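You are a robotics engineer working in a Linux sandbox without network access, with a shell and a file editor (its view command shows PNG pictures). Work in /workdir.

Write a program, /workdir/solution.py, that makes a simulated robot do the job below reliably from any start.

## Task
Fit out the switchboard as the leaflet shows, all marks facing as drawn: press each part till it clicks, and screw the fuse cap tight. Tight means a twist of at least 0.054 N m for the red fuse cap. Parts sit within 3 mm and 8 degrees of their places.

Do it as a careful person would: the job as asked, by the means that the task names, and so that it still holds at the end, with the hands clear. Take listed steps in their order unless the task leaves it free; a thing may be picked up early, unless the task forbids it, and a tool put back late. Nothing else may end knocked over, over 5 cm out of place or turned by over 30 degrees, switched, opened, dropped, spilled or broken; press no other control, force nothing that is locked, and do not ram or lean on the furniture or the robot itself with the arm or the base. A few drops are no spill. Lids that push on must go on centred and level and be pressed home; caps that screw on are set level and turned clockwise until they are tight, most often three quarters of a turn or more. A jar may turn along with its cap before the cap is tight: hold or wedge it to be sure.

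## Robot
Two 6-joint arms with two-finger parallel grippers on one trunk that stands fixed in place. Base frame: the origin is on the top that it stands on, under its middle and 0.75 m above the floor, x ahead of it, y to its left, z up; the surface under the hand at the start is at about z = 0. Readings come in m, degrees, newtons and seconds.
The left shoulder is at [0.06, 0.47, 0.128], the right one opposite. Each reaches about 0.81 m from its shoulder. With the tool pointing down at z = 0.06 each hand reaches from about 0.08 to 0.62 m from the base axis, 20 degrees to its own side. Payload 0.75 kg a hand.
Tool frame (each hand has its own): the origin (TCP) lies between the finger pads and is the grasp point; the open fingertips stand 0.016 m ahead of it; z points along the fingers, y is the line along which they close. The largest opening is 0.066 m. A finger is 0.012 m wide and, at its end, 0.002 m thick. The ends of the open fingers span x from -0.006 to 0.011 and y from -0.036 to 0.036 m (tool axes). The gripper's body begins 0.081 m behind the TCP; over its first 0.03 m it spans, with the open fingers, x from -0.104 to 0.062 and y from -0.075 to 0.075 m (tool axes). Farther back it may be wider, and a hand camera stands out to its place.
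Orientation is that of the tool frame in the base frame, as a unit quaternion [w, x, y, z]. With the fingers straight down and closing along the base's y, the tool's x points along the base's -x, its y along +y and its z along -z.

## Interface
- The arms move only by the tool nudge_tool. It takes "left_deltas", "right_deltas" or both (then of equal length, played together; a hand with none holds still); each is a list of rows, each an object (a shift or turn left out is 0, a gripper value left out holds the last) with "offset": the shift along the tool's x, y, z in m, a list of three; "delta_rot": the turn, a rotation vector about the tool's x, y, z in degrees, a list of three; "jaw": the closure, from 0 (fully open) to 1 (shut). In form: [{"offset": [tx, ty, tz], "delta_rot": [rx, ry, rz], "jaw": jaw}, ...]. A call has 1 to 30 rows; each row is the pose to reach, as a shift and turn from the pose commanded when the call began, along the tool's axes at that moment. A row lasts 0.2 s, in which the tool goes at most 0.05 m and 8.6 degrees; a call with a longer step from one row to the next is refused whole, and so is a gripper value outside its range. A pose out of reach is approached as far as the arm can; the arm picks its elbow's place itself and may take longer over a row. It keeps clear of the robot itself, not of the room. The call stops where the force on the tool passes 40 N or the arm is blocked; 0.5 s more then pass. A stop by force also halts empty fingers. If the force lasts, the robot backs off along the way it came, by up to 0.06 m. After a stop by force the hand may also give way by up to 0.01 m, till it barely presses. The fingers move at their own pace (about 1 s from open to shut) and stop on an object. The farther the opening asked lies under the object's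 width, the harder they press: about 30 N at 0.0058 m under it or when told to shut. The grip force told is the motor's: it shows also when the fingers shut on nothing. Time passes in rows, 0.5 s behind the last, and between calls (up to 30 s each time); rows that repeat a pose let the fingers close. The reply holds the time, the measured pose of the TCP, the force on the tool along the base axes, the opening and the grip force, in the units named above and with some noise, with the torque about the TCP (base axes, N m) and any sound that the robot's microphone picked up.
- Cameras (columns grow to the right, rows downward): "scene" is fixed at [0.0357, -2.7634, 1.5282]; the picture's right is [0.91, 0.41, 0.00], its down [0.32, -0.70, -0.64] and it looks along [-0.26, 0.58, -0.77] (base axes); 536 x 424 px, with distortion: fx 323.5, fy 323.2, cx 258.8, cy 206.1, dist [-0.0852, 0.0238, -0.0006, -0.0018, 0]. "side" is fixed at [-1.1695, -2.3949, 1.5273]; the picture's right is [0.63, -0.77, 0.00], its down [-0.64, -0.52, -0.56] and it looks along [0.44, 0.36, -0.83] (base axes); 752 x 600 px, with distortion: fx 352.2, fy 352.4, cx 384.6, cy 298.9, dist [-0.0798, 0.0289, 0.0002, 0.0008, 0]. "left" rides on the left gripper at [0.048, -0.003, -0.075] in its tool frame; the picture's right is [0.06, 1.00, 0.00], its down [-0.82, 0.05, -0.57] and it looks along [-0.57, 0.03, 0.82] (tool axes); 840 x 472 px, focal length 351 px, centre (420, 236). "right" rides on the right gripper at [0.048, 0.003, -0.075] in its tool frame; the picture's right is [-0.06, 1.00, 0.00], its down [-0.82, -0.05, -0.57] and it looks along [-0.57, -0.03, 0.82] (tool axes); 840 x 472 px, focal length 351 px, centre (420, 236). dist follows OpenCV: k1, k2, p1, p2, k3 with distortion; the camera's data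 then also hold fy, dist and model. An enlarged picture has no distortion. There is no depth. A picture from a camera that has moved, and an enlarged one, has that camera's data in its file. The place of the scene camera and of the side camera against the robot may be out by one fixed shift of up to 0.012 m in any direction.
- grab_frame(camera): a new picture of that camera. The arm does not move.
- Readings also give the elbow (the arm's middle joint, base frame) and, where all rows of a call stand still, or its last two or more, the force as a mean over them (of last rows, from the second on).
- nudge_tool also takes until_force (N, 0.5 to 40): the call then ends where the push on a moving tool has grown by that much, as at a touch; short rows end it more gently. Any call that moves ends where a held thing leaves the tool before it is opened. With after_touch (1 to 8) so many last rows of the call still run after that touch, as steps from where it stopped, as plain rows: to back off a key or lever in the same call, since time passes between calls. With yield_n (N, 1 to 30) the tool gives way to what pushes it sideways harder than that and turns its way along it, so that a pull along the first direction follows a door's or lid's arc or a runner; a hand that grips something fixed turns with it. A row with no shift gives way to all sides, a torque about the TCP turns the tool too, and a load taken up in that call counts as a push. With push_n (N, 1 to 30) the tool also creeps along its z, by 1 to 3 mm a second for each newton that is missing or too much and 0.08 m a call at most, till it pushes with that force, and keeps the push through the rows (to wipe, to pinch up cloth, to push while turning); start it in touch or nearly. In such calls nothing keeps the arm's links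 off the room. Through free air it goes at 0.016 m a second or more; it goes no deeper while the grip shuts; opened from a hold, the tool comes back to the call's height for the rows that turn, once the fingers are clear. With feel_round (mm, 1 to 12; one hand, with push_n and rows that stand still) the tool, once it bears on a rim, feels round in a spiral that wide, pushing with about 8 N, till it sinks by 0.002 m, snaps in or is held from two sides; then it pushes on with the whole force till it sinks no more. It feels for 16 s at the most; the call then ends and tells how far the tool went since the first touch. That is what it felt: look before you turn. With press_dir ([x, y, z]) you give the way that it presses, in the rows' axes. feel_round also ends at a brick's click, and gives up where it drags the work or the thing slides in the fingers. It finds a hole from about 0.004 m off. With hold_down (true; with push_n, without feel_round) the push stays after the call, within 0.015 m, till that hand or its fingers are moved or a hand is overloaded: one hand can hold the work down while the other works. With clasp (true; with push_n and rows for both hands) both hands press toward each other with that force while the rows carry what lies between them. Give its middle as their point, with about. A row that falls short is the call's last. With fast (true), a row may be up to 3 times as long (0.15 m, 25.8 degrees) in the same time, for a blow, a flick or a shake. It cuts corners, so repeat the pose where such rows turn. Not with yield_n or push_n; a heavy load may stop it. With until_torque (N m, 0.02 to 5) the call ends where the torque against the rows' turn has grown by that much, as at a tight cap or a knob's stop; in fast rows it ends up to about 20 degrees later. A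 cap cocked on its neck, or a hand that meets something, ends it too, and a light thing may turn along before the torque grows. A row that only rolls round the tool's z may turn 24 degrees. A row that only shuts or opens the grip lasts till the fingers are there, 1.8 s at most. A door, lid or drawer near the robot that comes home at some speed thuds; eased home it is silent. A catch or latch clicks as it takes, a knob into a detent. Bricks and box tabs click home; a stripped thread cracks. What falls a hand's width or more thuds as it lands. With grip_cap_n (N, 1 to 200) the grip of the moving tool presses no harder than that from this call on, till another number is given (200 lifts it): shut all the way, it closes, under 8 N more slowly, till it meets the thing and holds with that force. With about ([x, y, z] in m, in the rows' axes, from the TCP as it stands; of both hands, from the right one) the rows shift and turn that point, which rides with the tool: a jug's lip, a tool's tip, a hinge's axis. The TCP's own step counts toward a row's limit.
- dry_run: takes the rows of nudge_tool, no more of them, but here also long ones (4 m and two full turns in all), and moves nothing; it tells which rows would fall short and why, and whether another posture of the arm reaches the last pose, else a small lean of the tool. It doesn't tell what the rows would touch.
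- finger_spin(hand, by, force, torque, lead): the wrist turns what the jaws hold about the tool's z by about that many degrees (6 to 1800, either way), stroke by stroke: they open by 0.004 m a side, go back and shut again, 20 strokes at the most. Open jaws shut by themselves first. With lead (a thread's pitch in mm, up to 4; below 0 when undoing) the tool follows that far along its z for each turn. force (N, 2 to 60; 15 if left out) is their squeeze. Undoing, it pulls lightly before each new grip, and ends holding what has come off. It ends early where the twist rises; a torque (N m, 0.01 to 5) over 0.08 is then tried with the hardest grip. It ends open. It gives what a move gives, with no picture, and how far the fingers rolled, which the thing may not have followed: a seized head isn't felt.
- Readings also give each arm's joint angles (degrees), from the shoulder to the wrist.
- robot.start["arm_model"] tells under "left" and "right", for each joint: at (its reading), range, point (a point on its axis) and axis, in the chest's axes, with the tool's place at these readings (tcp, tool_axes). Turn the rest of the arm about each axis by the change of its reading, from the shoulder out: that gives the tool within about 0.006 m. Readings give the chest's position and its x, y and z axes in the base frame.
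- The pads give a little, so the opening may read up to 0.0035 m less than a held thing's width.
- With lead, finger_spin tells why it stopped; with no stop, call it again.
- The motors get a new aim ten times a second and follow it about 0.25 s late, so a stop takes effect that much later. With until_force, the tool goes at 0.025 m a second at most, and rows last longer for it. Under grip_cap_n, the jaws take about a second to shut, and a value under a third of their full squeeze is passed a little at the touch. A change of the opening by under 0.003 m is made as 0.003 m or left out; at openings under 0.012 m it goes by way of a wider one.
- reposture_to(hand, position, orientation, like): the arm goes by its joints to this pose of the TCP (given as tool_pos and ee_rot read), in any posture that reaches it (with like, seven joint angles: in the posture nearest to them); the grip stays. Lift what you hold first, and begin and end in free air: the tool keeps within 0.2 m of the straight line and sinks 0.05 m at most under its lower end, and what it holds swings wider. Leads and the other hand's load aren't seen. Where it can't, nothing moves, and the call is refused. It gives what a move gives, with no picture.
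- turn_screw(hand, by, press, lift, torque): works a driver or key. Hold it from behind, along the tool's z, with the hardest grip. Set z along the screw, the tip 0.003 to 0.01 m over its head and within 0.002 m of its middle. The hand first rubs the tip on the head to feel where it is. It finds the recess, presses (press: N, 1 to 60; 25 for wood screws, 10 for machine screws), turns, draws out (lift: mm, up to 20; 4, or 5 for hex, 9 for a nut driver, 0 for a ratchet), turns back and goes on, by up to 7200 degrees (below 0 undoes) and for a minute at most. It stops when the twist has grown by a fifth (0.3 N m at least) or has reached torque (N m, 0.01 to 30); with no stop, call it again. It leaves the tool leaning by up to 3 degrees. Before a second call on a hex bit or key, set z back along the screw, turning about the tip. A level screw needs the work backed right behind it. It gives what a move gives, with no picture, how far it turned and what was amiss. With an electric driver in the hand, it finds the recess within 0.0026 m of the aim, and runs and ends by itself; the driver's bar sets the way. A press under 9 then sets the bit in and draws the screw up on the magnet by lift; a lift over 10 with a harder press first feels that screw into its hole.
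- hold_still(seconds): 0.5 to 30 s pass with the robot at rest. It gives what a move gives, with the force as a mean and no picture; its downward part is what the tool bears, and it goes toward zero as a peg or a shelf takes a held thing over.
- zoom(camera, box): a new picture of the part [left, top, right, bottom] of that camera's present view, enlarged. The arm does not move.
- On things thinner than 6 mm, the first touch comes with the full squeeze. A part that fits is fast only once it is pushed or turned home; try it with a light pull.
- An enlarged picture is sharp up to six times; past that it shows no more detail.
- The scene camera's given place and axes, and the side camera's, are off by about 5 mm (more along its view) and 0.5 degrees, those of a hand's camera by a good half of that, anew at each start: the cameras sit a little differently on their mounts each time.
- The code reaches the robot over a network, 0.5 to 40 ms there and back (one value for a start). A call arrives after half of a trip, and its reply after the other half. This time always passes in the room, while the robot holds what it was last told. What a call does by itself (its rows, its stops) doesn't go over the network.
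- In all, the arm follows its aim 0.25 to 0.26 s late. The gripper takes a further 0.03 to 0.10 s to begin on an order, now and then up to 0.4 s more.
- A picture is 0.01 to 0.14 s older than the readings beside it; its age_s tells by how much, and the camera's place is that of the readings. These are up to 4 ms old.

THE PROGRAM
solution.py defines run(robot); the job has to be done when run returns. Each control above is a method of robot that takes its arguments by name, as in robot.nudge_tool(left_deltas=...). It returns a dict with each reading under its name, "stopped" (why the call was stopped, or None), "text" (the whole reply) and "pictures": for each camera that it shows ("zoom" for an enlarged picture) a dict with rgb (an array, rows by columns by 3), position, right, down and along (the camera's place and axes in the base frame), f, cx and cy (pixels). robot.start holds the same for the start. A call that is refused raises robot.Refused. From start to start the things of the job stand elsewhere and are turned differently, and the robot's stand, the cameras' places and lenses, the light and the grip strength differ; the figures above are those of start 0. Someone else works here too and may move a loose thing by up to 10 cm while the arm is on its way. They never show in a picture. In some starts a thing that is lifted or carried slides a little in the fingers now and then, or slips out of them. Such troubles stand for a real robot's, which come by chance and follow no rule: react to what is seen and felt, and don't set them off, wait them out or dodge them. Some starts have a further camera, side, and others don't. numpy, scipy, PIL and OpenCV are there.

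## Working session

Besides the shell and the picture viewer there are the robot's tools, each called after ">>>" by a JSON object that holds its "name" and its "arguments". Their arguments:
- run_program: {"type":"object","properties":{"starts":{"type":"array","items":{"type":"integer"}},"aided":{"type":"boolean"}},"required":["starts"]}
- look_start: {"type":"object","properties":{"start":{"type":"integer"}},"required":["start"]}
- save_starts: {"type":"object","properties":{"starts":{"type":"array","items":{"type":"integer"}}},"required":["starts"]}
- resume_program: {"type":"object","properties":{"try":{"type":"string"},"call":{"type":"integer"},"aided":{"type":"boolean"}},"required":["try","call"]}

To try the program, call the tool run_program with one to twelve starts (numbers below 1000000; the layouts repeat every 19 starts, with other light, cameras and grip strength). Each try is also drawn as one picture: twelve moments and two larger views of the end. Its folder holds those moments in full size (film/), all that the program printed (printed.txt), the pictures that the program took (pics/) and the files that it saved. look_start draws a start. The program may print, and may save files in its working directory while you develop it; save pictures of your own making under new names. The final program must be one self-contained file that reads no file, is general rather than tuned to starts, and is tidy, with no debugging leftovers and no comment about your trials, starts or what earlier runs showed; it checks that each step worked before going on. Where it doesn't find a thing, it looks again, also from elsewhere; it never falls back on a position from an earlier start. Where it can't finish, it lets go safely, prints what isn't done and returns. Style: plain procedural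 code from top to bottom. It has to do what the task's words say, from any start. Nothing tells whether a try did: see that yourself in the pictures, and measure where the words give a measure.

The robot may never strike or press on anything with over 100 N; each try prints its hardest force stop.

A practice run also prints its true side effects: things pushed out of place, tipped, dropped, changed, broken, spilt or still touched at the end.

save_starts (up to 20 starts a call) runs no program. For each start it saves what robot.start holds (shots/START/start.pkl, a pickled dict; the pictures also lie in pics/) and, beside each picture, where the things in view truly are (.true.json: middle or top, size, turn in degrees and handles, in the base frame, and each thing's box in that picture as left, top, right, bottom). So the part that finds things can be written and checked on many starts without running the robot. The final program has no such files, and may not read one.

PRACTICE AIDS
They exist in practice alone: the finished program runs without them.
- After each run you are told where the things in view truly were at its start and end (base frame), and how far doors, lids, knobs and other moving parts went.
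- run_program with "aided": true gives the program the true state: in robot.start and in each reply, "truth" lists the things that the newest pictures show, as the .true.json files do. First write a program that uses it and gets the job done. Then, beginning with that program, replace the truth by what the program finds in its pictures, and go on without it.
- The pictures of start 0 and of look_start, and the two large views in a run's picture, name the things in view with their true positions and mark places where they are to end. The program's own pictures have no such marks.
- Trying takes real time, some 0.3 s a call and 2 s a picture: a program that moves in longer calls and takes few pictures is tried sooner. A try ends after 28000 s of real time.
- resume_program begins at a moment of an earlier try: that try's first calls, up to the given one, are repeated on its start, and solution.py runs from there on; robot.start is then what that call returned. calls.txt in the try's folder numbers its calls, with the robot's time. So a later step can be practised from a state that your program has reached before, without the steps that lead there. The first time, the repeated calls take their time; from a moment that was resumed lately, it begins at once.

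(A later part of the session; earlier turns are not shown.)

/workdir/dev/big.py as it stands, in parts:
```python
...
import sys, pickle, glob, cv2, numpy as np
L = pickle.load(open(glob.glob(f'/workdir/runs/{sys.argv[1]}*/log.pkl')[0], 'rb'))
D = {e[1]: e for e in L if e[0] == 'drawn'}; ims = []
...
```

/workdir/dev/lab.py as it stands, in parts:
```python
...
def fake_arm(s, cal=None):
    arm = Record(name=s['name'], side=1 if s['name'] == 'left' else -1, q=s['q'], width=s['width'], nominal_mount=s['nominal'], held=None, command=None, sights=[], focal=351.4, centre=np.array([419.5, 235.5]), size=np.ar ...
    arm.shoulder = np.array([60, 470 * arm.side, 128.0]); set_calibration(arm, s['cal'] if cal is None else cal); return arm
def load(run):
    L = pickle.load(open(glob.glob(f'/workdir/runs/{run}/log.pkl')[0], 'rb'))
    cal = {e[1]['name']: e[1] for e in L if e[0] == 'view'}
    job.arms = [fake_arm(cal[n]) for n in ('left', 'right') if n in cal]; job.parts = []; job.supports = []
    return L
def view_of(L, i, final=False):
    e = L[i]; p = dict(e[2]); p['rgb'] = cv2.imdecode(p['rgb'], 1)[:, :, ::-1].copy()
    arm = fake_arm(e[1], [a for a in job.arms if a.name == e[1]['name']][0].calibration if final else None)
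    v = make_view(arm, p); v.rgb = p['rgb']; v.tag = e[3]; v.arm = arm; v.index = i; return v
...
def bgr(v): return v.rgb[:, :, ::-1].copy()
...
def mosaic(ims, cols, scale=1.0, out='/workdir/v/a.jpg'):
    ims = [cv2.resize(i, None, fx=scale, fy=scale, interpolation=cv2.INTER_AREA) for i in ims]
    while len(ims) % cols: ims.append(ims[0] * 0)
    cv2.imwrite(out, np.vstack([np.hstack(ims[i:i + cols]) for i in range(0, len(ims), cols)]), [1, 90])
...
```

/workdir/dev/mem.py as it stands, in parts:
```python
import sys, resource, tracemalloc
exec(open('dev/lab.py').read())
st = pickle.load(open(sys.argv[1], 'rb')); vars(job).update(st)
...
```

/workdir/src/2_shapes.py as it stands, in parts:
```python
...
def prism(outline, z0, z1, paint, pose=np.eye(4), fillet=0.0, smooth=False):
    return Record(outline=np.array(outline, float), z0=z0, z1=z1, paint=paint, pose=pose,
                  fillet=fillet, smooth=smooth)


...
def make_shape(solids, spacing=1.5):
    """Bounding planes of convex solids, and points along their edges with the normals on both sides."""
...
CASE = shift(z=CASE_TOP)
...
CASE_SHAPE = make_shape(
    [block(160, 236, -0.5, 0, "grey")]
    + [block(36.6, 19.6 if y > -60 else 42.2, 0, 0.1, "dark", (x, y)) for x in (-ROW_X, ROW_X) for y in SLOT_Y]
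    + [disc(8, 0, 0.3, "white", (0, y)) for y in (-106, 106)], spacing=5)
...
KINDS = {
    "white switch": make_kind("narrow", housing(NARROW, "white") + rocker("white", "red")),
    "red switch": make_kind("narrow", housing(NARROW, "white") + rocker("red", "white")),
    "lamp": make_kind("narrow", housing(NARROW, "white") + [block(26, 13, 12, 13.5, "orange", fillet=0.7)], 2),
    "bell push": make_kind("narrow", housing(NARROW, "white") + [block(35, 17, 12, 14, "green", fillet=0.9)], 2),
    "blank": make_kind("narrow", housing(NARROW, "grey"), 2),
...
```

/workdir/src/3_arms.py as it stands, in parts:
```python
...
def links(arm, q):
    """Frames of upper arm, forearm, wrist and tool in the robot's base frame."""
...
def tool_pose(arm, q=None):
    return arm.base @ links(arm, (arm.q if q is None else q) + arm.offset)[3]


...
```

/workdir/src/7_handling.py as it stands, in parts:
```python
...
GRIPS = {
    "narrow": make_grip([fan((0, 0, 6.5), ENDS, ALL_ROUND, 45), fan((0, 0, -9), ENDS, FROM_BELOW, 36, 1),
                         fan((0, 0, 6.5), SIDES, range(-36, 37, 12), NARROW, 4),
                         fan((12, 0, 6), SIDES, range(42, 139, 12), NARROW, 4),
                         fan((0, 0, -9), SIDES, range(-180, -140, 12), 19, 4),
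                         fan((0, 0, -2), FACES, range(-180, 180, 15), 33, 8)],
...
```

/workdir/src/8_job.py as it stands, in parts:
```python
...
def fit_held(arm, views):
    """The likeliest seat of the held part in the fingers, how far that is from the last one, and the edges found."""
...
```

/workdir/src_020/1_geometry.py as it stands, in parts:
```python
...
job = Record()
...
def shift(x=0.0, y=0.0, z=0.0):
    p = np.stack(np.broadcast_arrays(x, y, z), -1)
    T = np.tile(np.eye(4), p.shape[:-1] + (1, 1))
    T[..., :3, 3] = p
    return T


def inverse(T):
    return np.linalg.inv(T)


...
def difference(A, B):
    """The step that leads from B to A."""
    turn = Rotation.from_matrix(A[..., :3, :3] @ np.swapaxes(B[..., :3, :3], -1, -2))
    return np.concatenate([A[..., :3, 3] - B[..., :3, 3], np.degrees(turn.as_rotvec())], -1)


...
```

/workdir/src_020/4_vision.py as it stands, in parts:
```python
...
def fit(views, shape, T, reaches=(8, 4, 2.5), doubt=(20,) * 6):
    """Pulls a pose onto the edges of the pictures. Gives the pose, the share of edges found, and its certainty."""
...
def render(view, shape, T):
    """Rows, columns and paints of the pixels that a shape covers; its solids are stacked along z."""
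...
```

View /workdir/v/a.jpg

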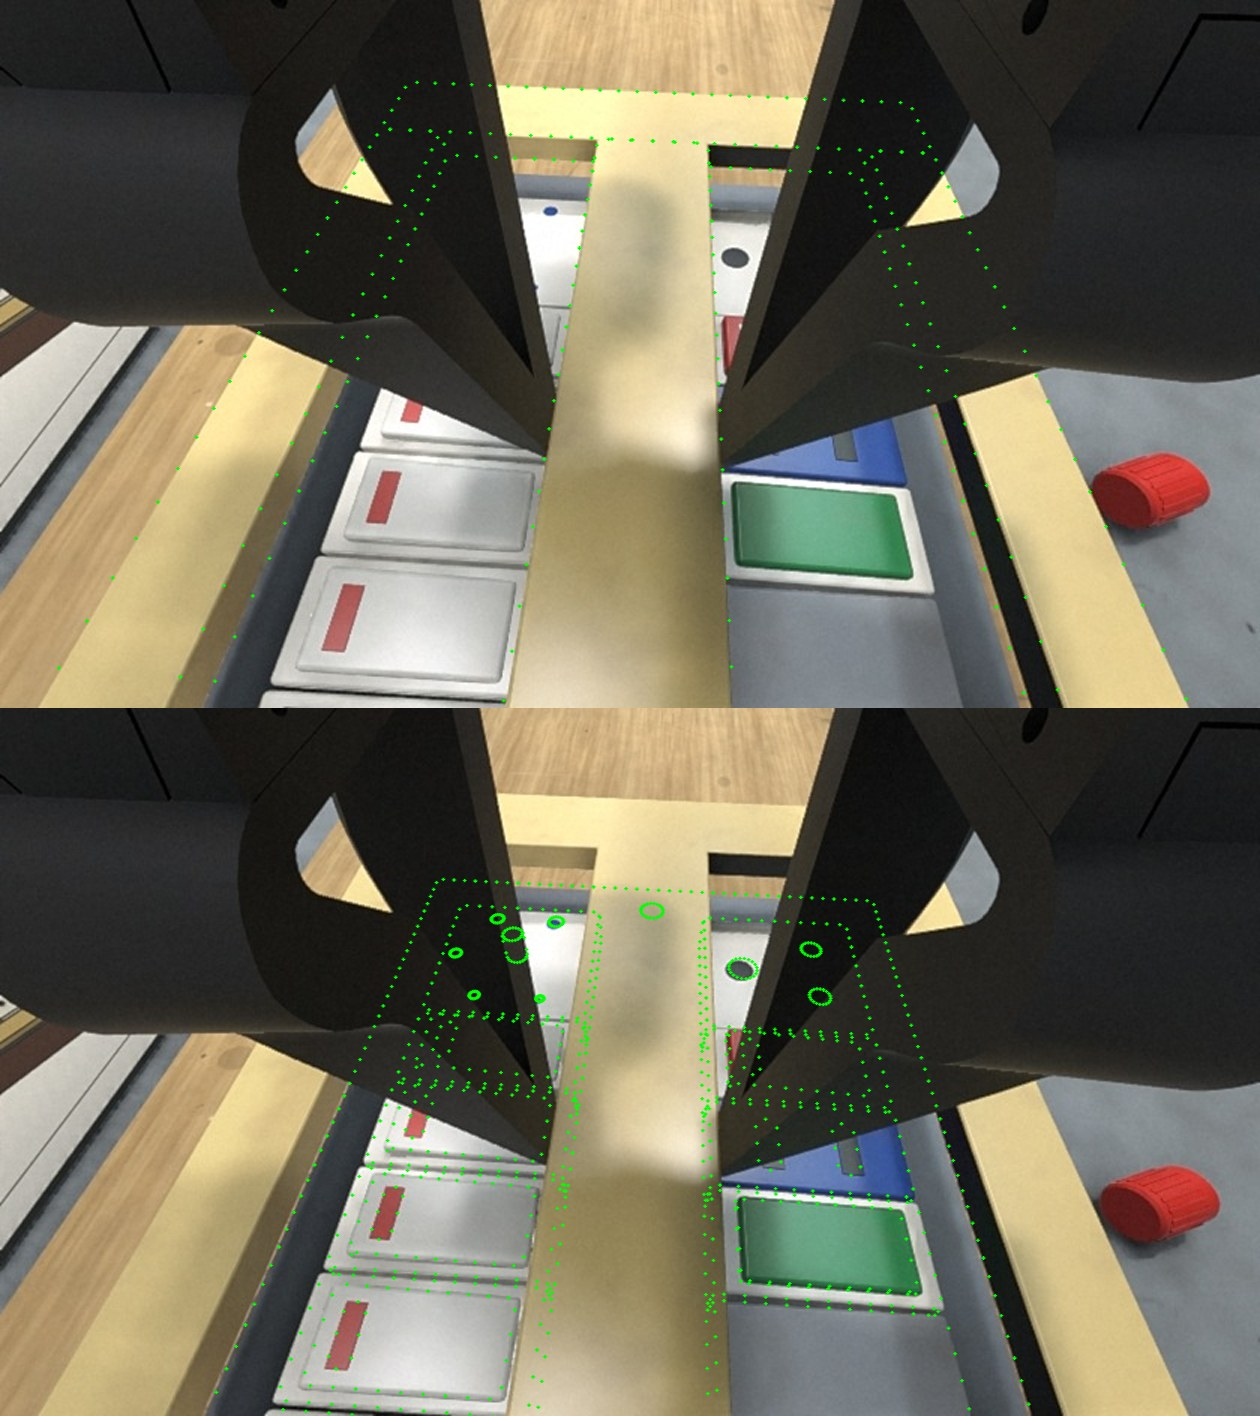

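```bash
cd /workdir && awk '$1>=395 && $1<=425' runs/022_start108/notes.txt | cut -c1-150; echo ...; awk '$1>=490 && $1<=530' runs/022_start108/notes.txt | cut -c1-150; python3 dev/hist.py 022_start108 405 418 | cut -c1-220;  python3 dev/hist.py 022_start108 497 510 | cut -c1-220; grep -l 'pop' runs/*/notes.txt
```

```text
397 803 review regulator [-169.2 -114.4   19.3] t0 d0.3 0.80 [340] #452
399 808 at grasp [ 0.3  0.  -0.1] [-0.9  1.8 -0.2]
400 809 gripped 43.90 27.90
403 817 in hand [-0.9 -0.1  0.  -0.2  0.  -0.3] 0.79 1.34 #459
404 817 case [-1.3 -0.3  0.3 -0.1  0.   0.4] 0.61 #461
409 824 hover [-0.3  0.1 -1. ] [-0.1  0.2  0.3] [ 57.5  47.   42.   -4.2  91.1 147.1]
410 826 down [ 0.1 -0.2  7.7] [-5.4 -7.6 -2.3]
411 829 pushed 19 [-0.5 -0.2  0.1] [ 1.   2.8 19.9] 0
412 832 pushed 27 [-0.5 -0.6 -1. ] [ 4.7  5.6 30.7] 1
413 833    !! nudge_tool None ['heard: pop']
416 837 checkpoint ==== lamp
416 837 plan lamp right 45.00 59.00 False
419 847 review lamp [-116.2 -245.1   22.1] t84 d0.6 0.66 [137] #477
421 853 at grasp [ 0.  -0.5 -0.6] [ 0.4 -1.  -0.4]
422 854 gripped 43.90 27.80
425 863 in hand [-0.3 -0.1 -0.5  0.   0.6 -0.1] 0.70 1.01 #484
...
490 997 case [-0.7  0.3 -0.  -0.   0.   0.2] 0.49 #559
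492 1000 hover [-0.2  0.2 -0.6] [ 0.8 -1.3  0. ] [ -56.1   15.7   95.1   -0.6   68.7 -148.3]
493 1002 down [0.5 0.  9.2] [-0.3 -0.3  5.7]
494 1005 pushed 19 [-0.2  1.1 -0.2] [ 1.6 -0.7 21.7] 1
498 1010 checkpoint ==== blank
498 1010 plan blank right 45.00 59.00 False
500 1014 review blank [-151.2 -411.6   15.3] t39 d0.6 0.73 [71] #570
502 1018 at grasp [ 19.7 -28.5  33.7] [ 1.3 -1.6  1.2]
502 1018    !! grasp failed
504 1020 search near [-151.2 -411.6   15.3]
506 1028    !! travel fell short [-5.2  1.  -7.2 -2.6  6.3 -5. ]
517 1043 found blank [-150.9 -412.7   15. ] t38 d11.2 0.59 [51] #588
517 1043 plan blank right 45.00 59.00 False
519 1054 review blank [-150.9 -411.7   15.7] t39 d1.0 0.82 [77] #591
521 1059 at grasp [-0.2 -0.5  0.1] [ 1.   0.6 -2.4]
522 1061 gripped 43.90 28.20
525 1069 in hand [-0.  -0.2 -0.4 -0.   0.2  0.1] 0.83 0.56 #598
526 1071 set down [ 0.8 -0.3 -0.8] [ 0.2  0.7 -1.3] 43.90
528 1074 plan blank left 45.00 59.00 True
405 819.6 nudge r 7 at [ 36.9 -66.   85.4] q [ 57.  47.  42.  -4.  91. 147.] lag [-0.1  0.1  0.2 -0.1 -0.5  0.1] F [-5. -8. -2.] w 43.9  
406 820.8 nudge r 3 at [ 38.8 -64.7  85. ] q [ 57.  47.  42.  -4.  91. 147.] lag [-0.   0.2 -0.1 -0.   0.3  0.2] F [ 0. -0. -0.] w 43.9  
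407 821.9 nudge r 3 at [ 37.9 -66.1  84.4] q [ 57.  47.  42.  -4.  91. 147.] lag [-0.   0.1  0.1 -0.  -0.2  0.2] F [-3. -3. -1.] w 43.9  
408 823.1 nudge r 3 at [ 38.7 -64.9  83. ] q [ 57.  47.  42.  -4.  91. 147.] lag [-0.1  0.  -0.   0.1  0.2  0.1] F [ 3.  4. -0.] w 43.9  
409 824.2 nudge r 3 at [ 38.  -65.7  82.9] q [ 57.  47.  42.  -4.  91. 147.] lag [-0.1 -0.1  0.1  0.  -0.1  0.1] F [-0.  0.  0.] w 43.9  
410 826.1 nudge r 7 at [ 38.4 -65.9  70.1] q [ 57.  47.  45.  -4.  88. 147.] lag [-0.   0.1  0.1  0.1 -0.1 -0.1] F [-5. -8. -2.] w 43.9  
411 829.0 nudge r 12 at [ 38.2 -65.3  62.7] q [ 57.  43.  53.  -4.  80. 147.] lag [-0.   3.7 -8.   0.   7.8 -0.2] F [ 1.  3. 20.] w 43.9 {'push_n': 19, 'press_dir': [-0.20744905928932464, -0.13785458462529301, 0.96848386
412 832.0 nudge r 12 at [ 38.3 -65.4  61.7] q [ 57.  42.  56.  -4.  77. 147.] lag [  0.2   5.3 -11.3  -0.7  11.2  -0.1] F [ 5.  6. 31.] w 44.2 {'push_n': 27, 'press_dir': [-0.3054912029582575, -0.2008350230259961, 0.9307
413 832.9 nudge r 1 at [ 42.6 -65.8  62.4] q [ 57.  41.  57.  -4.  76. 147.] lag [  0.5   5.6 -11.8  -0.3  12.3  -0.4] F [ 5.  6. 29.] w 53.0  
414 834.1 nudge r 4 at [ 34.6 -80.9  62.8] q [ 57.  42.  56.  -5.  81. 148.] lag [  1.    5.7 -20.    0.5  15.5  -1. ] F [ 0. -5. -3.] w 54.1  
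415 834.9 repos r 0 at [ 35.5 -80.5  63.6] q [ 57.  41.  56.  -5.  81. 148.] lag [ 0.1  0.   0.  -0.1  0.2  0.1] F [2. 4. 0.] w 53.4 {'like': [57.1, 41.6, 0.0, 55.9, -4.7, 81.3, 148.0]} 
416 836.8 nudge r 7 at [ 37.9 -70.  102.6] q [ 57.  40.  52.  -4.  84. 147.] lag [ 0.1 -0.4 -0.1  0.1  0.2 -0.2] F [3. 6. 1.] w 53.4  
417 844.8 nudge r 30 at [ -60.1 -249.5   77.2] q [ 35.  12. 111.  32.  73. -93.] lag [-0.3 -0.7  0.7  0.4 -0.1 -0.7] F [ 5.  4. -1.] w 66.0  
418 846.8 nudge r 7 at [ -85.3 -270.5   55.6] q [  32.   11.  120.   37.   72. -130.] lag [-0.  -0.2  0.1 -0.   0.3 -0.2] F [ 2.  2. -1.] w 66.0  
497 1008.0 repos l 0 at [-48.5  70.2  77.9] q [ -56.   14.   99.   -0.   68. -149.] lag [ 0.3  0.2 -0.   0.1 -0.   0.1] F [-0. -0.  2.] w 53.0 {'like': [56.0, 14.0, 0.0, 98.8, 0.1, 67.5, 148.9]} 
498 1009.8 nudge l 6 at [-41.5  60.1 104.7] q [ -56.   11.   97.   -1.   68. -148.] lag [ 0.1 -0.1 -0.2 -0.   0.3 -0.1] F [ 3. -2. -0.] w 53.0  
499 1013.8 nudge r 15 at [-128.1 -443.9   55.1] q [ -7.  -5. 144.  28.  76.  31.] lag [-0.1 -0.4  0.5  0.1  0.1  0.2] F [ 3. -1.  0.] w 66.0  
500 view 
501 1016.6 nudge r 6 at [-128.1 -443.5   55. ] q [ -7.  -5. 144.  28.  76.  31.] lag [ 2.3  1.9  3.   2.6 -3.9 -1.2] F [3. 0. 1.] w 58.8  
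502 1017.7 nudge r 9 at [-128.2 -445.2   56.1] q [ -7.  -5. 144.  27.  76.  31.] lag [ 6.1  5.   6.   6.9 -9.7 -3.2] F [ 1. -2.  1.] w 58.8  
503 1018.4 nudge r 1 at [-128.5 -445.    56. ] q [ -7.  -5. 144.  27.  76.  31.] lag [ 6.1  4.8  6.   6.9 -9.8 -3.1] F [ 2. -1.  1.] w 58.8  
504 1019.9 nudge r 5 at [-117.3 -469.3   86.2] q [-12.  -7. 138.  23.  86.  32.] lag [ 4.7  2.2  6.4  4.6 -9.2 -1.6] F [-1. -0. -2.] w 58.8  
505 1024.3 nudge l 19 at [-12.2 411.1 322.8] q [  0. -25.  95.  -0.  95.   0.] lag [-0.1  0.2 -0.1  0.   0.1 -0.1] F [-1. -1. -0.] w 53.0  
506 1027.6 nudge r 14 at [ -69.8 -464.9  209.8] q [ 17. -17. 110.  -2. 101.  17.] lag [ 5.2 -1.   7.2  2.6 -6.3  5. ] F [1. 1. 1.] w 66.0  
507 1028.9 nudge r 4 at [ -72.3 -463.8  237.4] q [ 18. -17. 105.  -2. 107.  17.] lag [ 5.1 -1.6  7.1  2.7 -6.2  5.4] F [-4. -2. -3.] w 66.0  
508 1029.6 repos r 0 at [ -72.2 -463.7  237.6] q [ 18. -17. 105.  -2. 107.  17.] lag [-0.  -0.   0.1 -0.  -0.  -0. ] F [ 1.  0. -0.] w 66.0 {'like': [17.7, -16.4, 0.0, 104.8, -1.9, 106.7, 16.9]} 
509 1031.1 nudge r 5 at [ -70.2 -464.   239.5] q [ 17. -17. 104.  -2. 107.  17.] lag [-0.2 -0.1 -0.  -0.  -0.  -0. ] F [ 0.  0. -1.] w 66.0  
510 1032.8 nudge r 6 at [ -87.9 -441.1  179.1] q [ 22. -18. 117.   1.  95.  22.] lag [0.1 0.3 0.1 0.2 0.  0.1] F [-2. -1.  2.] w 66.0  
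runs/022_start108/notes.txt
```

```bash
cd /workdir && cat > dev/finals.py <<'EOF'
# usage: finals.py run -> v/a.jpg with the last two 'final' pictures of every start
import sys, pickle, glob, cv2, numpy as np
ims = []
for f in sorted(glob.glob(f'/workdir/runs/{sys.argv[1]}*/log.pkl')):
    L = pickle.load(open(f, 'rb'))
    for e in L:
        if e[0] == 'drawn' and e[2] == 'final':
            im = cv2.imdecode(L[e[1]][2]['rgb'], 1)[:, 150:690]
            im = np.ascontiguousarray(cv2.resize(im, (324, 283), interpolation=cv2.INTER_AREA)[::-1, ::-1])
            cv2.putText(im, f.split('start')[1][:3], (3, 15), 0, 0.55, (0, 255, 255), 2); ims.append(im)
cols = 4 if len(ims) <= 16 else 6
while len(ims) % cols: ims.append(ims[0] * 0)
cv2.imwrite('/workdir/v/a.jpg', np.vstack([np.hstack(ims[i:i + cols]) for i in range(0, len(ims), cols)]), [1, 88])
EOF
python3 dev/finals.py 022; ls runs/022_start108 | grep -v state_
```

```text
calls.txt
film
film.png
log.pkl
notes.txt
pics
printed.txt
solution.py
```

View /workdir/v/a.jpg

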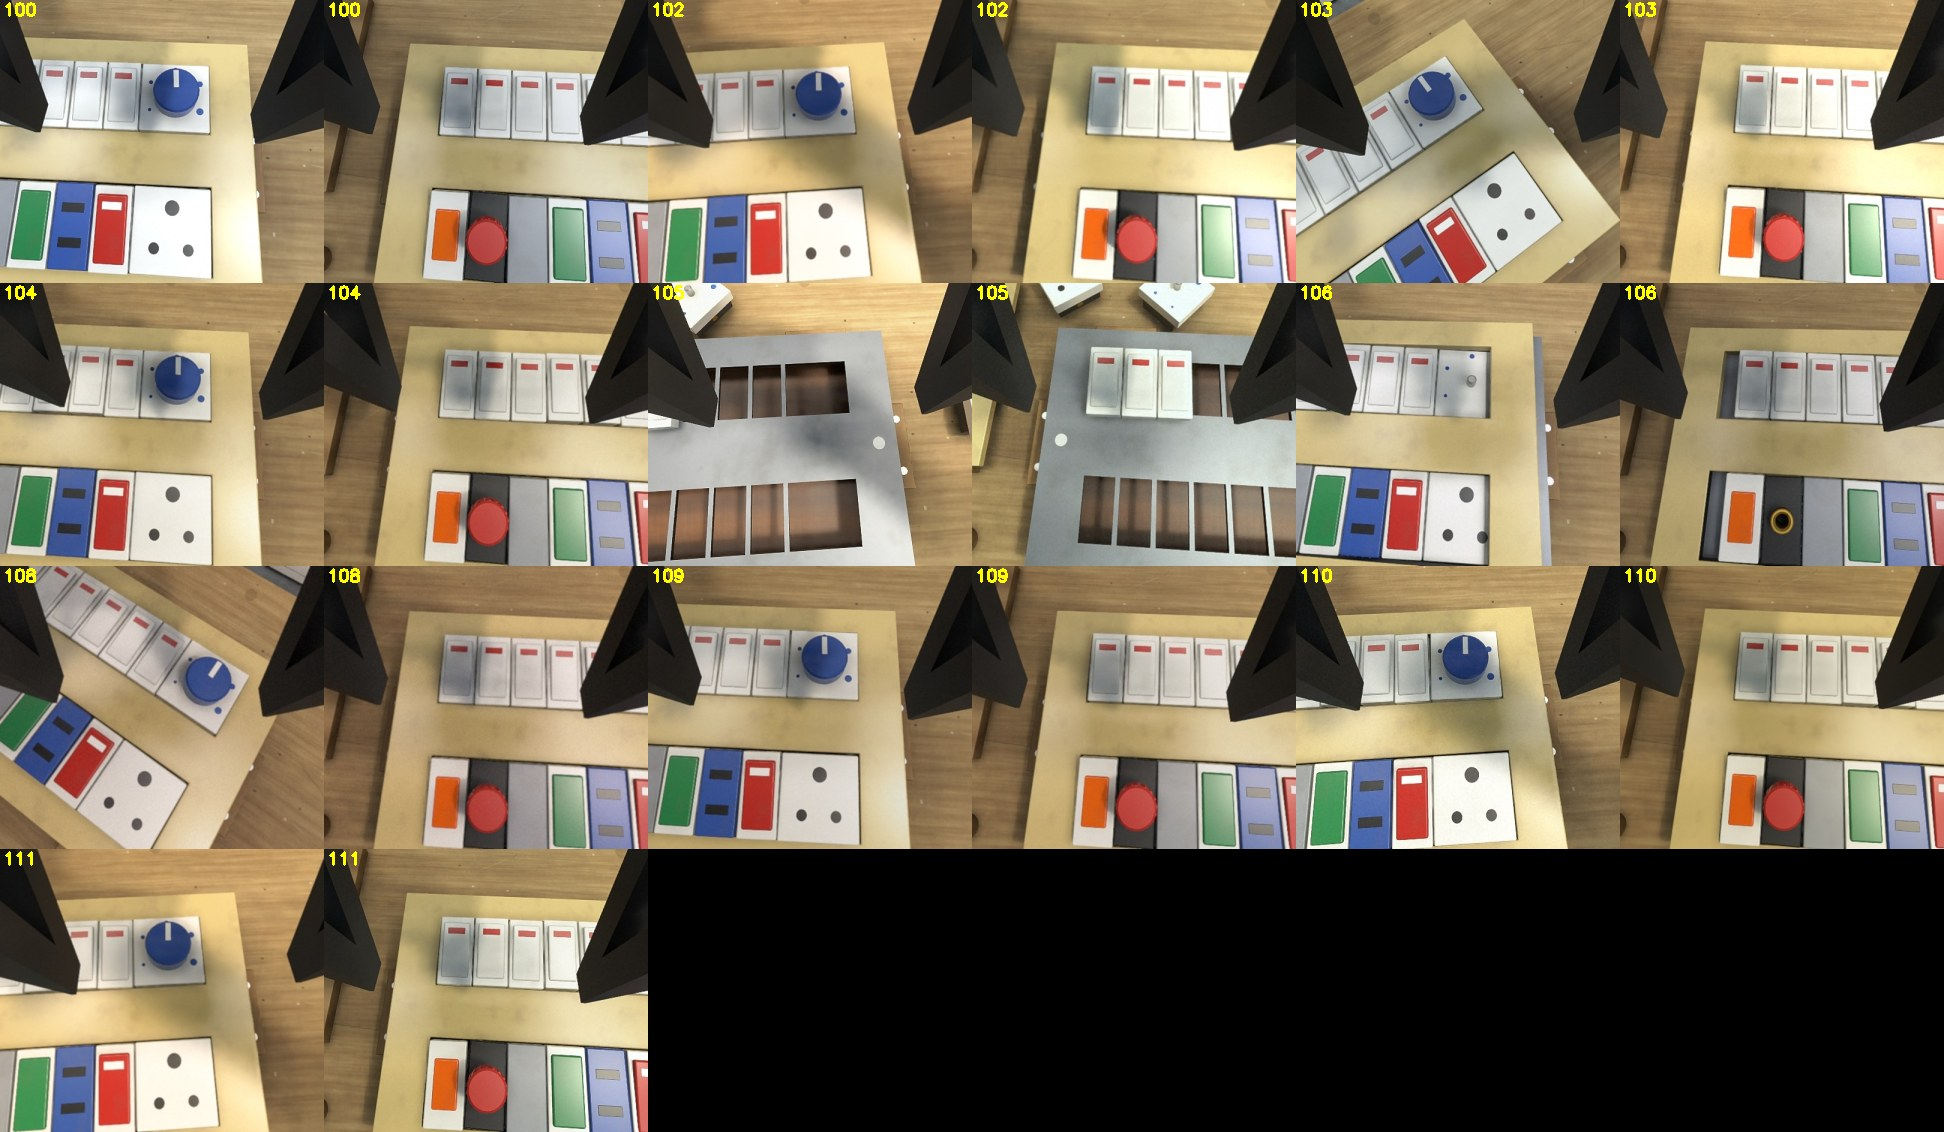

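```bash
cd /workdir && cat > dev/sounds.py <<'EOF'
import sys, pickle, glob, collections
for f in sorted(glob.glob(f'/workdir/runs/{sys.argv[1]}*/log.pkl')):
    L = pickle.load(open(f, 'rb')); n = 0; out = []
    for e in L:
        if e[0] in ('act', 'view'): n += 1
        if e[0] == 'act' and e[3].get('heard'): out.append((n, e[3]['heard']))
    print(f.split('/')[3], dict(collections.Counter(str(h) for _, h in out)), [o for o in out if o[1] != 'snap' and o[1] != ['snap']])
    if len(sys.argv) > 2: print(out)
EOF
python3 dev/sounds.py 02; python3 dev/sounds.py 022_start108 v; python3 dev/hist.py 022_start108 812 826 | cut -c1-200
```

```text
020_start38 {'snap': 16} []
020_start42 {'snap': 15} []
020_start45 {'snap': 15} []
020_start49 {'snap': 16} []
021_start3 {'snap': 2} []
021_start42 {'snap': 3} []
021_start45 {'snap': 3} []
021_start49 {'snap': 3, 'thud': 1} [(435, 'thud')]
022_start100 {'snap': 16} []
022_start102 {'snap': 16} []
022_start103 {'snap': 16} []
022_start104 {'snap': 16} []
022_start105 {'snap': 3} []
022_start106 {'snap': 14} []
022_start108 {'snap': 17, 'pop': 1} [(413, 'pop')]
022_start109 {'snap': 16} []
022_start110 {'snap': 16} []
022_start111 {'snap': 16} []
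022_start108 {'snap': 17, 'pop': 1} [(413, 'pop')]
[(181, 'snap'), (211, 'snap'), (254, 'snap'), (286, 'snap'), (322, 'snap'), (356, 'snap'), (412, 'snap'), (413, 'pop'), (414, 'snap'), (451, 'snap'), (494, 'snap'), (546, 'snap'), (586, 'snap'), (622, 'snap'), (646, 'snap'), (667, 'snap'), (694, 'snap'), (822, 'snap')]
812 1641.5 nudge l 3 at [ 38.2 -66.8  86.9] q [ -54.   44.   47.   -6.   85. -130.] lag [ 0.1 -0.  -0.5  0.1  0.1 -0. ] F [-1.  1. -2.] w 26.5  
813 1643.4 nudge l 7 at [ 38.6 -67.3  76.8] q [ -54.   44.   49.   -6.   83. -130.] lag [ 0.   0.1 -0.  -0.   0.1  0.2] F [ 3. -4.  1.] w 26.5  
814 1644.3 nudge l 1 at [ 38.3 -67.5  76.8] q [ -54.   44.   49.   -6.   82. -130.] lag [ 0.   0.3 -0.2  0.1  0.3  0.2] F [ 2. -4.  1.] w 36.7  
815 1646.2 nudge l 7 at [ 39.9 -61.4 115.9] q [ -54.   43.   43.   -6.   90. -130.] lag [-0.  -0.1 -0.9  0.1  0.7  0. ] F [-0. -1. -2.] w 36.7  
816 view 
817 1648.2 nudge l 7 at [ 39.3 -64.8 113.8] q [ -55.   44.   42.   -5.   90. -132.] lag [-0.1  0.9 -1.1 -0.1  0.6 -0.1] F [-6.  8. -2.] w 13.6  
818 1649.3 nudge l 3 at [ 38.6 -65.7 111.8] q [ -55.   45.   41.   -5.   91. -132.] lag [-0.1  0.2  0.1 -0.  -0.4  0.1] F [-2.  3. -1.] w 13.6  
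819 1650.4 nudge l 3 at [ 38.8 -66.6 107.7] q [ -55.   45.   42.   -5.   90. -132.] lag [-0.1  0.3 -0.8  0.1  0.5 -0.1] F [ 2. -4.  1.] w 13.6  
820 1651.5 nudge l 3 at [ 38.5 -66.2 110.3] q [ -55.   45.   41.   -5.   90. -132.] lag [-0.1  0.4 -0.6  0.   0.2 -0. ] F [-2.  2. -0.] w 13.6  
821 1653.6 nudge l 8 at [ 39.  -66.9  91.2] q [ -55.   45.   45.   -5.   86. -132.] lag [-0.  -0.2  0.3  0.  -0.1 -0.2] F [ 2. -3.  1.] w 13.6  
822 1657.3 nudge l 15 at [ 39.5 -67.7  89.2] q [ -54.   39.   57.   -6.   74. -130.] lag [ -0.3   6.  -11.9   1.   11.9  -2. ] F [-0. -2. 32.] w 13.9 {'push_n': 28, 'press_dir': [-0.38653723558526526,
823 1658.6 nudge l 4 at [ 37.  -62.3  88.9] q [ -54.   40.   53.   -6.   80. -130.] lag [ -0.4   6.7 -19.7   0.6  15.3  -2.3] F [-4.  3.  6.] w 13.3  
824 1659.4 repos l 0 at [ 36.9 -62.   88.7] q [ -54.   41.   53.   -6.   80. -130.] lag [-0.  -0.1  0.2  0.  -0.3  0. ] F [ 4. -5.  4.] w 13.6 {'like': [54.4, 40.6, 0.0, 53.1, 5.5, 79.9, 130.4]} 
825 1661.3 nudge l 7 at [ 38.7 -65.5 127.2] q [ -55.   45.   37.   -5.   94. -132.] lag [-0.1  0.1  0.4  0.1 -0.6 -0.2] F [-7. 10. -3.] w 13.6  
826 1665.6 nudge l 19 at [-11.7 410.3 324.6] q [ -0. -25.  95.   0.  95.  -0.] lag [ 0.2 -0.   0.4 -0.1 -0.2  0.4] F [0. 0. 0.] w 66.0  
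```

```bash
cd /workdir && cat > dev/casefit.py <<'EOF'
# offline test of the case fit with the cover in hand
exec(open('dev/lab.py').read())
import os
def setup(run, label):
    L = load(run); notes = open(f'runs/{run}/notes.txt').read().split('\n')
    k = next(i for i, l in enumerate(notes) if label in l); call = notes[k].split()[0]
    vars(job).update(pickle.load(open(f'runs/{run}/state_{call}.pkl', 'rb')))
    case_line = next(l for l in notes[k:] if ' case ' in l); hand_line = [l for l in notes[k:notes.index(case_line)] if 'in hand' in l][-1]
    return L, int(case_line.split('#')[1]), int(hand_line.split('#')[1]), case_line
ims = []
for s in (100, 102, 103, 104, 106, 108, 109, 110, 111):
    L, i, h, line = setup(f'022_start{s}', '==== cover')
    view = view_of(L, i); arm = view.arm; hv = view_of(L, h); hv.pose = arm.mount
    cover = [p for p in job.parts if p.name == 'cover'][0]; arm.held = cover
    best = None
    for T in GRIPS['cover'].poses:
        arm.in_hand = inverse(T); r = fit_held(arm, [hv])
        if best is None or r[2] > best[2]: best = r
    arm.in_hand = best[0]
    built = [(np.eye(4), CASE_SHAPE)] + [(p.seat, KINDS[p.name].shape) for p in job.parts if p.seat is not None]
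    shape = make_shape([prism(s.outline, s.z0, s.z1, s.paint, T @ s.pose, s.fillet, s.smooth) for T, piece in built for s in piece.solids if s.z1 >= 0], 4)
    v, u, _ = render(view, KINDS['cover'].shape, tool_pose(arm) @ arm.in_hand); view.free[v, u] = 0; view.free = cv2.erode(view.free, np.ones((7, 7)))
    print(s, line[9:], 'before', difference(job.case, CASE)[:2])
    res = []
    for x in (-2, 0, 2):
        for y in (-3, -1.5, 0, 1.5, 3):
            T, share, _ = fit([view], shape, shift(x, y) @ job.case, (4, 2.5, 2), (3, 3, 0.3, 0.1, 0.1, 1)); res.append((round(share, 2), tuple(difference(T, CASE)[[0, 1, 2, 5]].round(1).tolist())))
    print('    ', sorted(set(res), reverse=True)[:5])
    if s in (102, 106):
        im = bgr(view); im[view.free == 0] //= 3; ims.append(im[::-1, ::-1])
mosaic(ims, 2, 0.8)
EOF
python3 dev/casefit.py
```

```text
100 case [-1.1  0.7  0.3  0.1 -0.   0. ] 0.48 #781 before [-0.88  0.54]
     [(np.float64(0.49), (-0.8, 0.7, 0.4, -0.1)), (np.float64(0.48), (-1.1, 0.7, 0.3, 0.0)), (np.float64(0.37), (-2.0, 0.4, -0.1, -0.1)), (np.float64(0.36), (-1.1, 1.7, 0.4, 0.1)), (np.float64(0.32), (-1.1, -2.4, 0.4, 0.2))]
102 case [-0.9  0.3  0.1 -0.  -0.1 -0.3] 0.37 #820 before [-1.05 -0.03]
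     [(np.float64(0.37), (-0.5, 0.2, 0.4, -0.3)), (np.float64(0.37), (-0.9, 0.3, 0.1, -0.3)), (np.float64(0.34), (-1.4, 0.4, -0.2, -0.2)), (np.float64(0.29), (-1.0, 1.6, 0.0, 0.2)), (np.float64(0.28), (-0.9, 2.8, 0.2, 0.4))]
103 case [-1.4  0.7 -0.1  0.   0.  -0.1] 0.54 #896 before [-1.2   0.78]
     [(np.float64(0.54), (-1.4, 0.7, -0.1, -0.1)), (np.float64(0.4), (-3.1, 0.7, -0.1, -0.1)), (np.float64(0.39), (0.2, 0.8, 0.1, -0.1)), (np.float64(0.38), (-1.4, 1.8, -0.1, -0.0)), (np.float64(0.36), (-1.3, -2.4, -0.1, 0.0))]
104 case [-1.6  0.1  0.2  0.  -0.   0.2] 0.48 #838 before [-1.58 -0.83]
     [(np.float64(0.49), (-1.6, 0.1, 0.2, 0.2)), (np.float64(0.48), (-1.6, 0.1, 0.2, 0.2)), (np.float64(0.47), (-1.6, 0.1, 0.2, 0.2)), (np.float64(0.39), (-1.6, -0.0, 0.3, 0.4)), (np.float64(0.33), (-2.9, 0.0, 0.3, 0.3))]
106 case [-2.7  2.5  0.6  0.  -0.  -0.1] 0.44 #930 before [-1.58  0.79]
     [(np.float64(0.44), (-2.7, 2.5, 0.6, -0.1)), (np.float64(0.44), (-2.8, 2.5, 0.6, -0.1)), (np.float64(0.37), (-2.5, 3.1, 0.3, 0.5)), (np.float64(0.36), (-2.6, 3.1, 0.3, 0.5)), (np.float64(0.34), (1.2, 2.5, 0.6, -0.2))]
108 case [-1.4  0.7  0.4  0.1 -0.1  0.2] 0.45 #781 before [-1.09  0.58]
     [(np.float64(0.45), (-1.4, 0.7, 0.4, 0.2)), (np.float64(0.44), (-1.4, 0.7, 0.4, 0.2)), (np.float64(0.42), (-1.2, 1.2, 0.4, 0.7)), (np.float64(0.33), (-1.4, 1.6, 0.4, 0.3)), (np.float64(0.32), (0.8, 0.6, 0.2, 0.1))]
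109 case [-1.4  0.1  0.1  0.1  0.   0. ] 0.47 #828 before [-0.89 -0.78]
     [(np.float64(0.46), (-1.4, 0.0, 0.1, 0.1)), (np.float64(0.43), (-1.4, 0.2, 0.1, 0.1)), (np.float64(0.37), (-1.5, 0.6, 0.3, 0.5)), (np.float64(0.34), (-1.8, -0.3, -0.3, 0.4)), (np.float64(0.31), (-1.3, -3.0, 0.2, 0.1))]
110 case [-0.7  0.4 -0.   0.  -0.  -0.1] 0.51 #821 before [-0.76  0.33]
     [(np.float64(0.54), (-0.7, 0.4, -0.0, -0.1)), (np.float64(0.51), (-0.7, 0.4, -0.0, -0.1)), (np.float64(0.48), (-0.4, 0.4, 0.2, -0.1)), (np.float64(0.37), (-0.7, 1.3, -0.0, -0.2)), (np.float64(0.35), (-0.4, 1.3, 0.2, -0.2))]
111 case [-1.9  1.4 -0.  -0.   0.  -0.1] 0.48 #877 before [-2.01  1.24]
     [(np.float64(0.49), (-1.6, 1.5, 0.3, -0.1)), (np.float64(0.49), (-1.9, 1.4, -0.0, -0.1)), (np.float64(0.38), (-3.8, 1.4, 0.2, -0.1)), (np.float64(0.33), (-1.9, 2.1, 0.1, 0.1)), (np.float64(0.33), (-1.9, -1.6, 0.2, 0.2))]
```

```bash
cd /workdir && cat > dev/stale.py <<'EOF'
exec(open('dev/lab.py').read())
allv = []
for s in (100, 102, 103, 106, 109):
    L = load(f'022_start{s}'); D = {e[1]: e[2] for e in L if e[0] == 'drawn'}; out = []
    for i, e in enumerate(L):
        if e[0] != 'view': continue
        arm = fake_arm(e[1]); p = e[2]; cam = np.eye(4); cam[:3] = np.c_[p['right'], p['down'], p['along'], np.multiply(p['position'], 1000)]
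        T = links(arm, arm.q)[3]
        out.append((i, arm.name, difference(cam @ inverse(arm.nominal_mount), T), p.get('age_s'), len(p['rgb']) and p['f'] < 400))
    for name in ('left', 'right'):
        o = [x for x in out if x[1] == name and x[4]]; d = np.array([x[2] for x in o])
        print(s, name, len(o), 'median', np.median(d, 0), 'p90 dev', np.percentile(abs(d - np.median(d, 0)), 90, axis=0), 'max', abs(d - np.median(d, 0)).max(0))
    if s == 106:
        print(list(L[930][2].keys()))
        for x in out:
            if x[4] and x[1] == 'left' and x[0] > 700 and x[0] < 975: print('  ', x[0], x[2], x[3], D.get(x[0], '')[:50])
EOF
python3 dev/stale.py; python3 dev/hist.py 022_start106 816 838 | cut -c1-200; grep -n "grab_frame" -r dev/*.py src_old 2>/dev/null | head -5
```

```text
100 left 47 median [-0.12 -0.74 -0.12  0.09  0.03 -0.09] p90 dev [0.85 1.03 0.34 0.14 0.1  0.07] max [1.33 1.32 0.82 0.2  0.23 0.12]
100 right 25 median [ 0.14  0.2   0.09  0.08 -0.06 -0.03] p90 dev [0.34 0.36 0.27 0.22 0.14 0.1 ] max [0.51 0.47 0.59 0.26 0.2  0.13]
102 left 34 median [ 0.66  0.18  0.03  0.02  0.04 -0.07] p90 dev [1.01 1.01 0.31 0.09 0.07 0.07] max [1.14 1.31 0.67 0.12 0.12 0.08]
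102 right 37 median [-0.29  0.04 -0.06  0.04  0.04 -0.01] p90 dev [0.31 0.35 0.28 0.08 0.07 0.07] max [0.54 0.58 0.39 0.11 0.13 0.1 ]
103 left 49 median [-0.17  0.78  0.1  -0.02 -0.07 -0.01] p90 dev [1.31 1.05 0.54 0.1  0.1  0.08] max [1.66 1.74 0.93 0.14 0.15 0.11]
103 right 25 median [-0.08 -0.07  0.12 -0.03  0.01  0.02] p90 dev [0.51 0.32 0.28 0.09 0.08 0.08] max [0.64 0.46 0.36 0.11 0.1  0.13]
106 left 73 median [-0.3  -0.09 -0.14  0.02 -0.02 -0.06] p90 dev [2.   1.77 0.53 0.15 0.13 0.08] max [2.65 2.9  0.83 0.47 0.3  0.13]
106 right 64 median [ 0.2  -0.   -0.39  0.05 -0.01 -0.07] p90 dev [0.27 0.17 0.28 0.18 0.1  0.08] max [0.42 0.25 0.58 0.28 0.12 0.11]
['position', 'right', 'down', 'along', 'f', 'cx', 'cy', 'age_s', 'rgb']
   729 [-1.01 -1.7   0.13 -0.08 -0.15 -0.02] 0.034 case [-0.8  0.3 -0.1  0.  -0.1  0. ] 0.53
   775 [-0.81 -1.99  0.47 -0.13 -0.15 -0.09] 0.046 case [-0.8  0.5 -0.2  0.1 -0.1  0. ] 0.53
   823 [-0.7  -1.86 -0.05 -0.09 -0.14 -0.05] 0.016 case [-1.2  0.9  0.2  0.1 -0.1  0.1] 0.50
   885 [-0.87 -1.89  0.48 -0.05 -0.09 -0.1 ] 0.023 case [-1.3  0.7  0.1  0.  -0.1  0.1] 0.51
   909 [-1.69  0.97  0.05 -0.03  0.16 -0.1 ] 0.044 case [-1.6  0.8  0.3 -0.  -0.   0.2] 0.47
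   920 [-0.87 -1.97  0.2  -0.08 -0.11 -0.06] 0.048 review cover [ 59.6 285.6  29.6] t0 d0.5 0.67 []
   928 [-0.89 -2.06  0.18 -0.12 -0.06  0.06] 0.036 in hand [-2.   0.  -0.  -0.   0.5  0.1] 0.56 2.70
   930 [-0.24 -2.99  0.07 -0.45 -0.32  0.06] 0.043 case [-2.7  2.5  0.6  0.  -0.  -0.1] 0.44
   967 [-0.81 -1.86  0.11 -0.08 -0.08  0.  ] 0.048 review cover [-1.3 10.6 66.6] t3 d8.2 0.56 []
   970 [-1.13 -1.78 -0.16 -0.05 -0.19 -0.06] 0.047 review cover [-1.2 10.9 66.7] t4 d0.3 0.54 []
109 left 47 median [ 0.98  0.3  -0.1   0.01 -0.06 -0.01] p90 dev [1.42 1.21 0.47 0.12 0.1  0.07] max [1.74 1.9  0.89 0.16 0.12 0.1 ]
109 right 26 median [-0.19  0.01 -0.18 -0.03 -0.03  0.04] p90 dev [0.36 0.31 0.26 0.13 0.09 0.08] max [0.5  0.42 0.52 0.19 0.11 0.11]
816 1758.0 nudge l 1 at [ 59.7 285.3  34. ] q [-13.   7. 118.  -1.  55.  79.] lag [ 0.1 -0.2  0.1  0.  -0.2 -0. ] F [ 2. -1.  2.] w 30.7  
817 1760.0 nudge l 7 at [ 59.5 286.1  77.6] q [-13.   3. 114.  -1.  64.  79.] lag [-0.  -0.3  0.1 -0.2 -0.1 -0. ] F [ 3. -0. -2.] w 30.7  
818 1763.1 nudge l 13 at [-2.   2.4 91.6] q [-53.  21.  85.  -1.  75.  39.] lag [-0.1 -0.  -0.1 -0.  -0.3 -0.2] F [-2.  2. -2.] w 30.7  
819 view 
820 view 
821 1765.6 nudge l 6 at [-3.   3.9 78.9] q [-53.  21.  87.  -1.  72.  39.] lag [ 0.2 -0.4  0.1 -0.3 -0.1  0.3] F [ 1. -2. -2.] w 30.7  
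822 1766.7 nudge l 3 at [-3.3  3.5 78.7] q [-52.  21.  87.  -1.  71.  39.] lag [ 0.1 -0.3 -0.1  0.   0.3  0.2] F [ 2. -3. -2.] w 30.7  
823 1767.8 nudge l 3 at [-3.6  4.3 79.5] q [-52.  21.  87.  -1.  71.  40.] lag [ 0.1 -0.3 -0.1  0.2  0.1  0. ] F [ 2. -2. -1.] w 30.7  
824 1769.0 nudge l 3 at [-2.9  5.1 79.4] q [-52.  21.  87.  -1.  71.  40.] lag [ 0.1 -0.3 -0.1 -0.1  0.1 -0. ] F [ 1. -3. -1.] w 30.7  
825 1770.1 nudge l 3 at [-3.   5.2 79.6] q [-52.  21.  87.  -1.  72.  39.] lag [ 0.1 -0.3 -0.2 -0.1  0.1  0.1] F [ 0.  0. -2.] w 30.7  
826 1771.2 nudge l 3 at [-2.6  4.9 80.6] q [-52.  21.  87.  -1.  72.  39.] lag [ 0.1 -0.4  0.1 -0.2 -0.2  0.1] F [-1.  1. -2.] w 30.7  
827 1772.9 nudge l 6 at [-2.   3.8 75.1] q [-52.  21.  88.  -1.  70.  40.] lag [-0.1  0.2  0.2  0.1 -0.  -0.1] F [-1.  2. -1.] w 30.7  
828 1790.2 nudge l 5 at [-1.2  4.3 73.1] q [-52.  20.  90.  -1.  68.  38.] lag [-0.   1.1 -1.5 -0.4  2.3  1.6] F [ 4. -1. 11.] w 30.7 {'push_n': 8, 'press_dir': [0.014048279740163313, 0.00049079033546
829 1792.3 nudge l 1 at [ 0.5  4.3 73.6] q [-52.  20.  90.  -1.  67.  38.] lag [-0.2  1.1 -1.6 -0.3  2.6  1.5] F [ 1. -2.  1.] w 37.7  
830 1793.6 nudge l 4 at [-12.3   7.   97.7] q [-53.  19.  87.  -1.  75.  37.] lag [ 0.9 -0.4 -3.2 -0.4  2.5  2.1] F [ 0.  0. -3.] w 37.7  
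831 1794.3 repos l 0 at [-12.4   6.8  97.8] q [-53.  19.  87.  -1.  75.  37.] lag [-0.   0.1 -0.1  0.1  0.2 -0.1] F [0. 0. 1.] w 37.7 {'like': [53.3, 19.4, 0.0, 86.5, 0.8, 75.0, -37.3]} 
832 1796.0 nudge l 6 at [ -2.6   4.6 116.9] q [-53.  18.  85.  -1.  75.  38.] lag [ 0.2 -0.2 -0.  -0.   0.2  0.3] F [ 2. -4.  0.] w 37.7  
833 1798.0 nudge l 7 at [-2.2  3.4 90. ] q [-53.  21.  86.  -1.  73.  39.] lag [-0.2  0.  -0.2  0.1  0.1 -0.1] F [-1.  2. -2.] w 7.8  
834 1799.1 nudge l 3 at [-1.7  3.5 91.1] q [-53.  21.  86.  -1.  74.  39.] lag [-0.2  0.1  0.  -0.1 -0.1 -0.1] F [1. 1. 0.] w 7.8  
835 1800.2 nudge l 3 at [-3.1  2.9 91.2] q [-53.  21.  86.  -1.  74.  39.] lag [-0.1  0.1 -0.1 -0.  -0.1  0. ] F [-2.  4. -1.] w 7.8  
836 1802.3 nudge l 8 at [-2.6  2.6 75.3] q [-53.  22.  88.  -1.  71.  39.] lag [ 0.1  0.5  0.  -0.2 -0.2  0.1] F [-1.  2.  3.] w 7.8  
837 1805.9 nudge l 15 at [-2.3  2.7 74.8] q [-53.  19.  91.  -1.  65.  39.] lag [-0.1  2.8 -3.9  0.1  5.1  0.1] F [-1.  2. 32.] w 8.1 {'push_n': 28, 'press_dir': [0.2926971441970782, -0.23477023410376
838 1807.2 nudge l 4 at [-7.8  9.8 75.1] q [-53.  20.  91.  -1.  69.  39.] lag [-0.2  1.2 -6.9  0.2  6.5  0.1] F [-1.  3.  2.] w 7.4  
dev/base0.py:75:    c=call('grab_frame',camera=h)['pictures'][h];u,v=proj(c,P)[0];w,hh=420/k,236/k
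dev/e1.py:9:        call('grab_frame',camera='right'); zoomat('right',[0.30,0.12,0.25],2.0)
dev/e1.py:12:    call('grab_frame',camera='left')
dev/e1.py:16:    call('grab_frame',camera='left')
dev/e2.py:4:    if k==1: call('grab_frame',camera=h)
```

```bash
cd /workdir && sed -n 1,30p dev/base0.py | cut -c1-220; python3 - <<'EOF'
import pickle, glob
for f in sorted(glob.glob('/workdir/runs/00[2-9]*/log.pkl'))[:8]:
    L = pickle.load(open(f,'rb'))
    seen=set()
    for e in L:
        try:
            name = e[0] if isinstance(e,(tuple,list)) else e.get('name')
        except Exception as ex: continue
        if name in ('grab_frame','zoom') and name not in seen:
            seen.add(name); r=[x for x in e if isinstance(x,dict)][-1] if isinstance(e,(tuple,list)) else e
            print(f, name, list(r.keys()), str(r.get('text'))[:600])
    if len(seen)==2: break
EOF
```

```text
import numpy as np, cv2, pickle, time
from scipy.spatial.transform import Rotation as Rot
np.set_printoptions(precision=4,suppress=True,linewidth=200)
SIDE={'left':-1.0,'right':1.0}
SH={'left':np.array([0.06,0.47,0.128]),'right':np.array([0.06,-0.47,0.128])}
L1,L2,L3,OFF=0.30594,0.3,0.1996,np.arctan2(0.06,0.3)
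LIM=np.radians([[-175,175],[-104,70],[2,178],[-175,175],[-105,126],[-175,175]])
def rx(a): c,s=np.cos(a),np.sin(a); return np.array([[1,0,0],[0,c,-s],[0,s,c]])
def ry(a): c,s=np.cos(a),np.sin(a); return np.array([[c,0,s],[0,1,0],[-s,0,c]])
def rz(a): c,s=np.cos(a),np.sin(a); return np.array([[c,-s,0],[s,c,0],[0,0,1]])
def pose(R=np.eye(3),p=(0,0,0)):
    T=np.eye(4);T[:3,:3]=R;T[:3,3]=p;return T
def inv(T): return pose(T[:3,:3].T,-T[:3,:3].T@T[:3,3])
def R_of(q): return Rot.from_quat([q[1],q[2],q[3],q[0]]).as_matrix()
def fk(h,q):
    A=rz(q[0]);F=A@ry(q[1]+q[2]);R=F@rz(q[3])@ry(q[4])@rz(q[5])
    return pose(R,SH[h]+A@ry(q[1]+OFF)[:,2]*L1+F[:,2]*L2+R[:,2]*L3)
def ik(h,T,near):
    w=T[:3,3]-L3*T[:3,2]-SH[h]; r=np.hypot(w[0],w[1]); d=np.linalg.norm(w)
    if d>L1+L2-0.004: return None
    a=np.arctan2(r,w[2]); u=a-np.arccos((L1*L1+d*d-L2*L2)/(2*L1*d)); f=a+np.arccos((L2*L2+d*d-L1*L1)/(2*L2*d))
    hd=np.arctan2(w[1],w[0]); M=(rz(hd)@ry(f)).T@T[:3,:3]
    a,b,c=np.arctan2(M[1,2],M[0,2]),np.arccos(np.clip(M[2,2],-1,1)),np.arctan2(M[2,1],-M[2,0])
    wrap=lambda x:(x+np.pi)%(2*np.pi)-np.pi
    S=[np.array([hd,u-OFF,f-u+OFF,wrap(a+k*np.pi),b*(1-2*k),wrap(c+k*np.pi)]) for k in(0,1)]
    S=[q for q in S if np.all(q>LIM[:,0]) and np.all(q<LIM[:,1])]
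    return min(S,key=lambda q:abs(q[3]-near[3])) if S else None
def rq(r,h):
    j=np.radians(r[h+'_joint angles']);s=SIDE[h]
    return np.array([s*j[0],j[1],j[3],s*j[4],j[5],s*j[6]])
/workdir/runs/003_start0/log.pkl grab_frame ['left', 'right'] None
/workdir/runs/003_start0/log.pkl zoom ['left', 'right'] None
```

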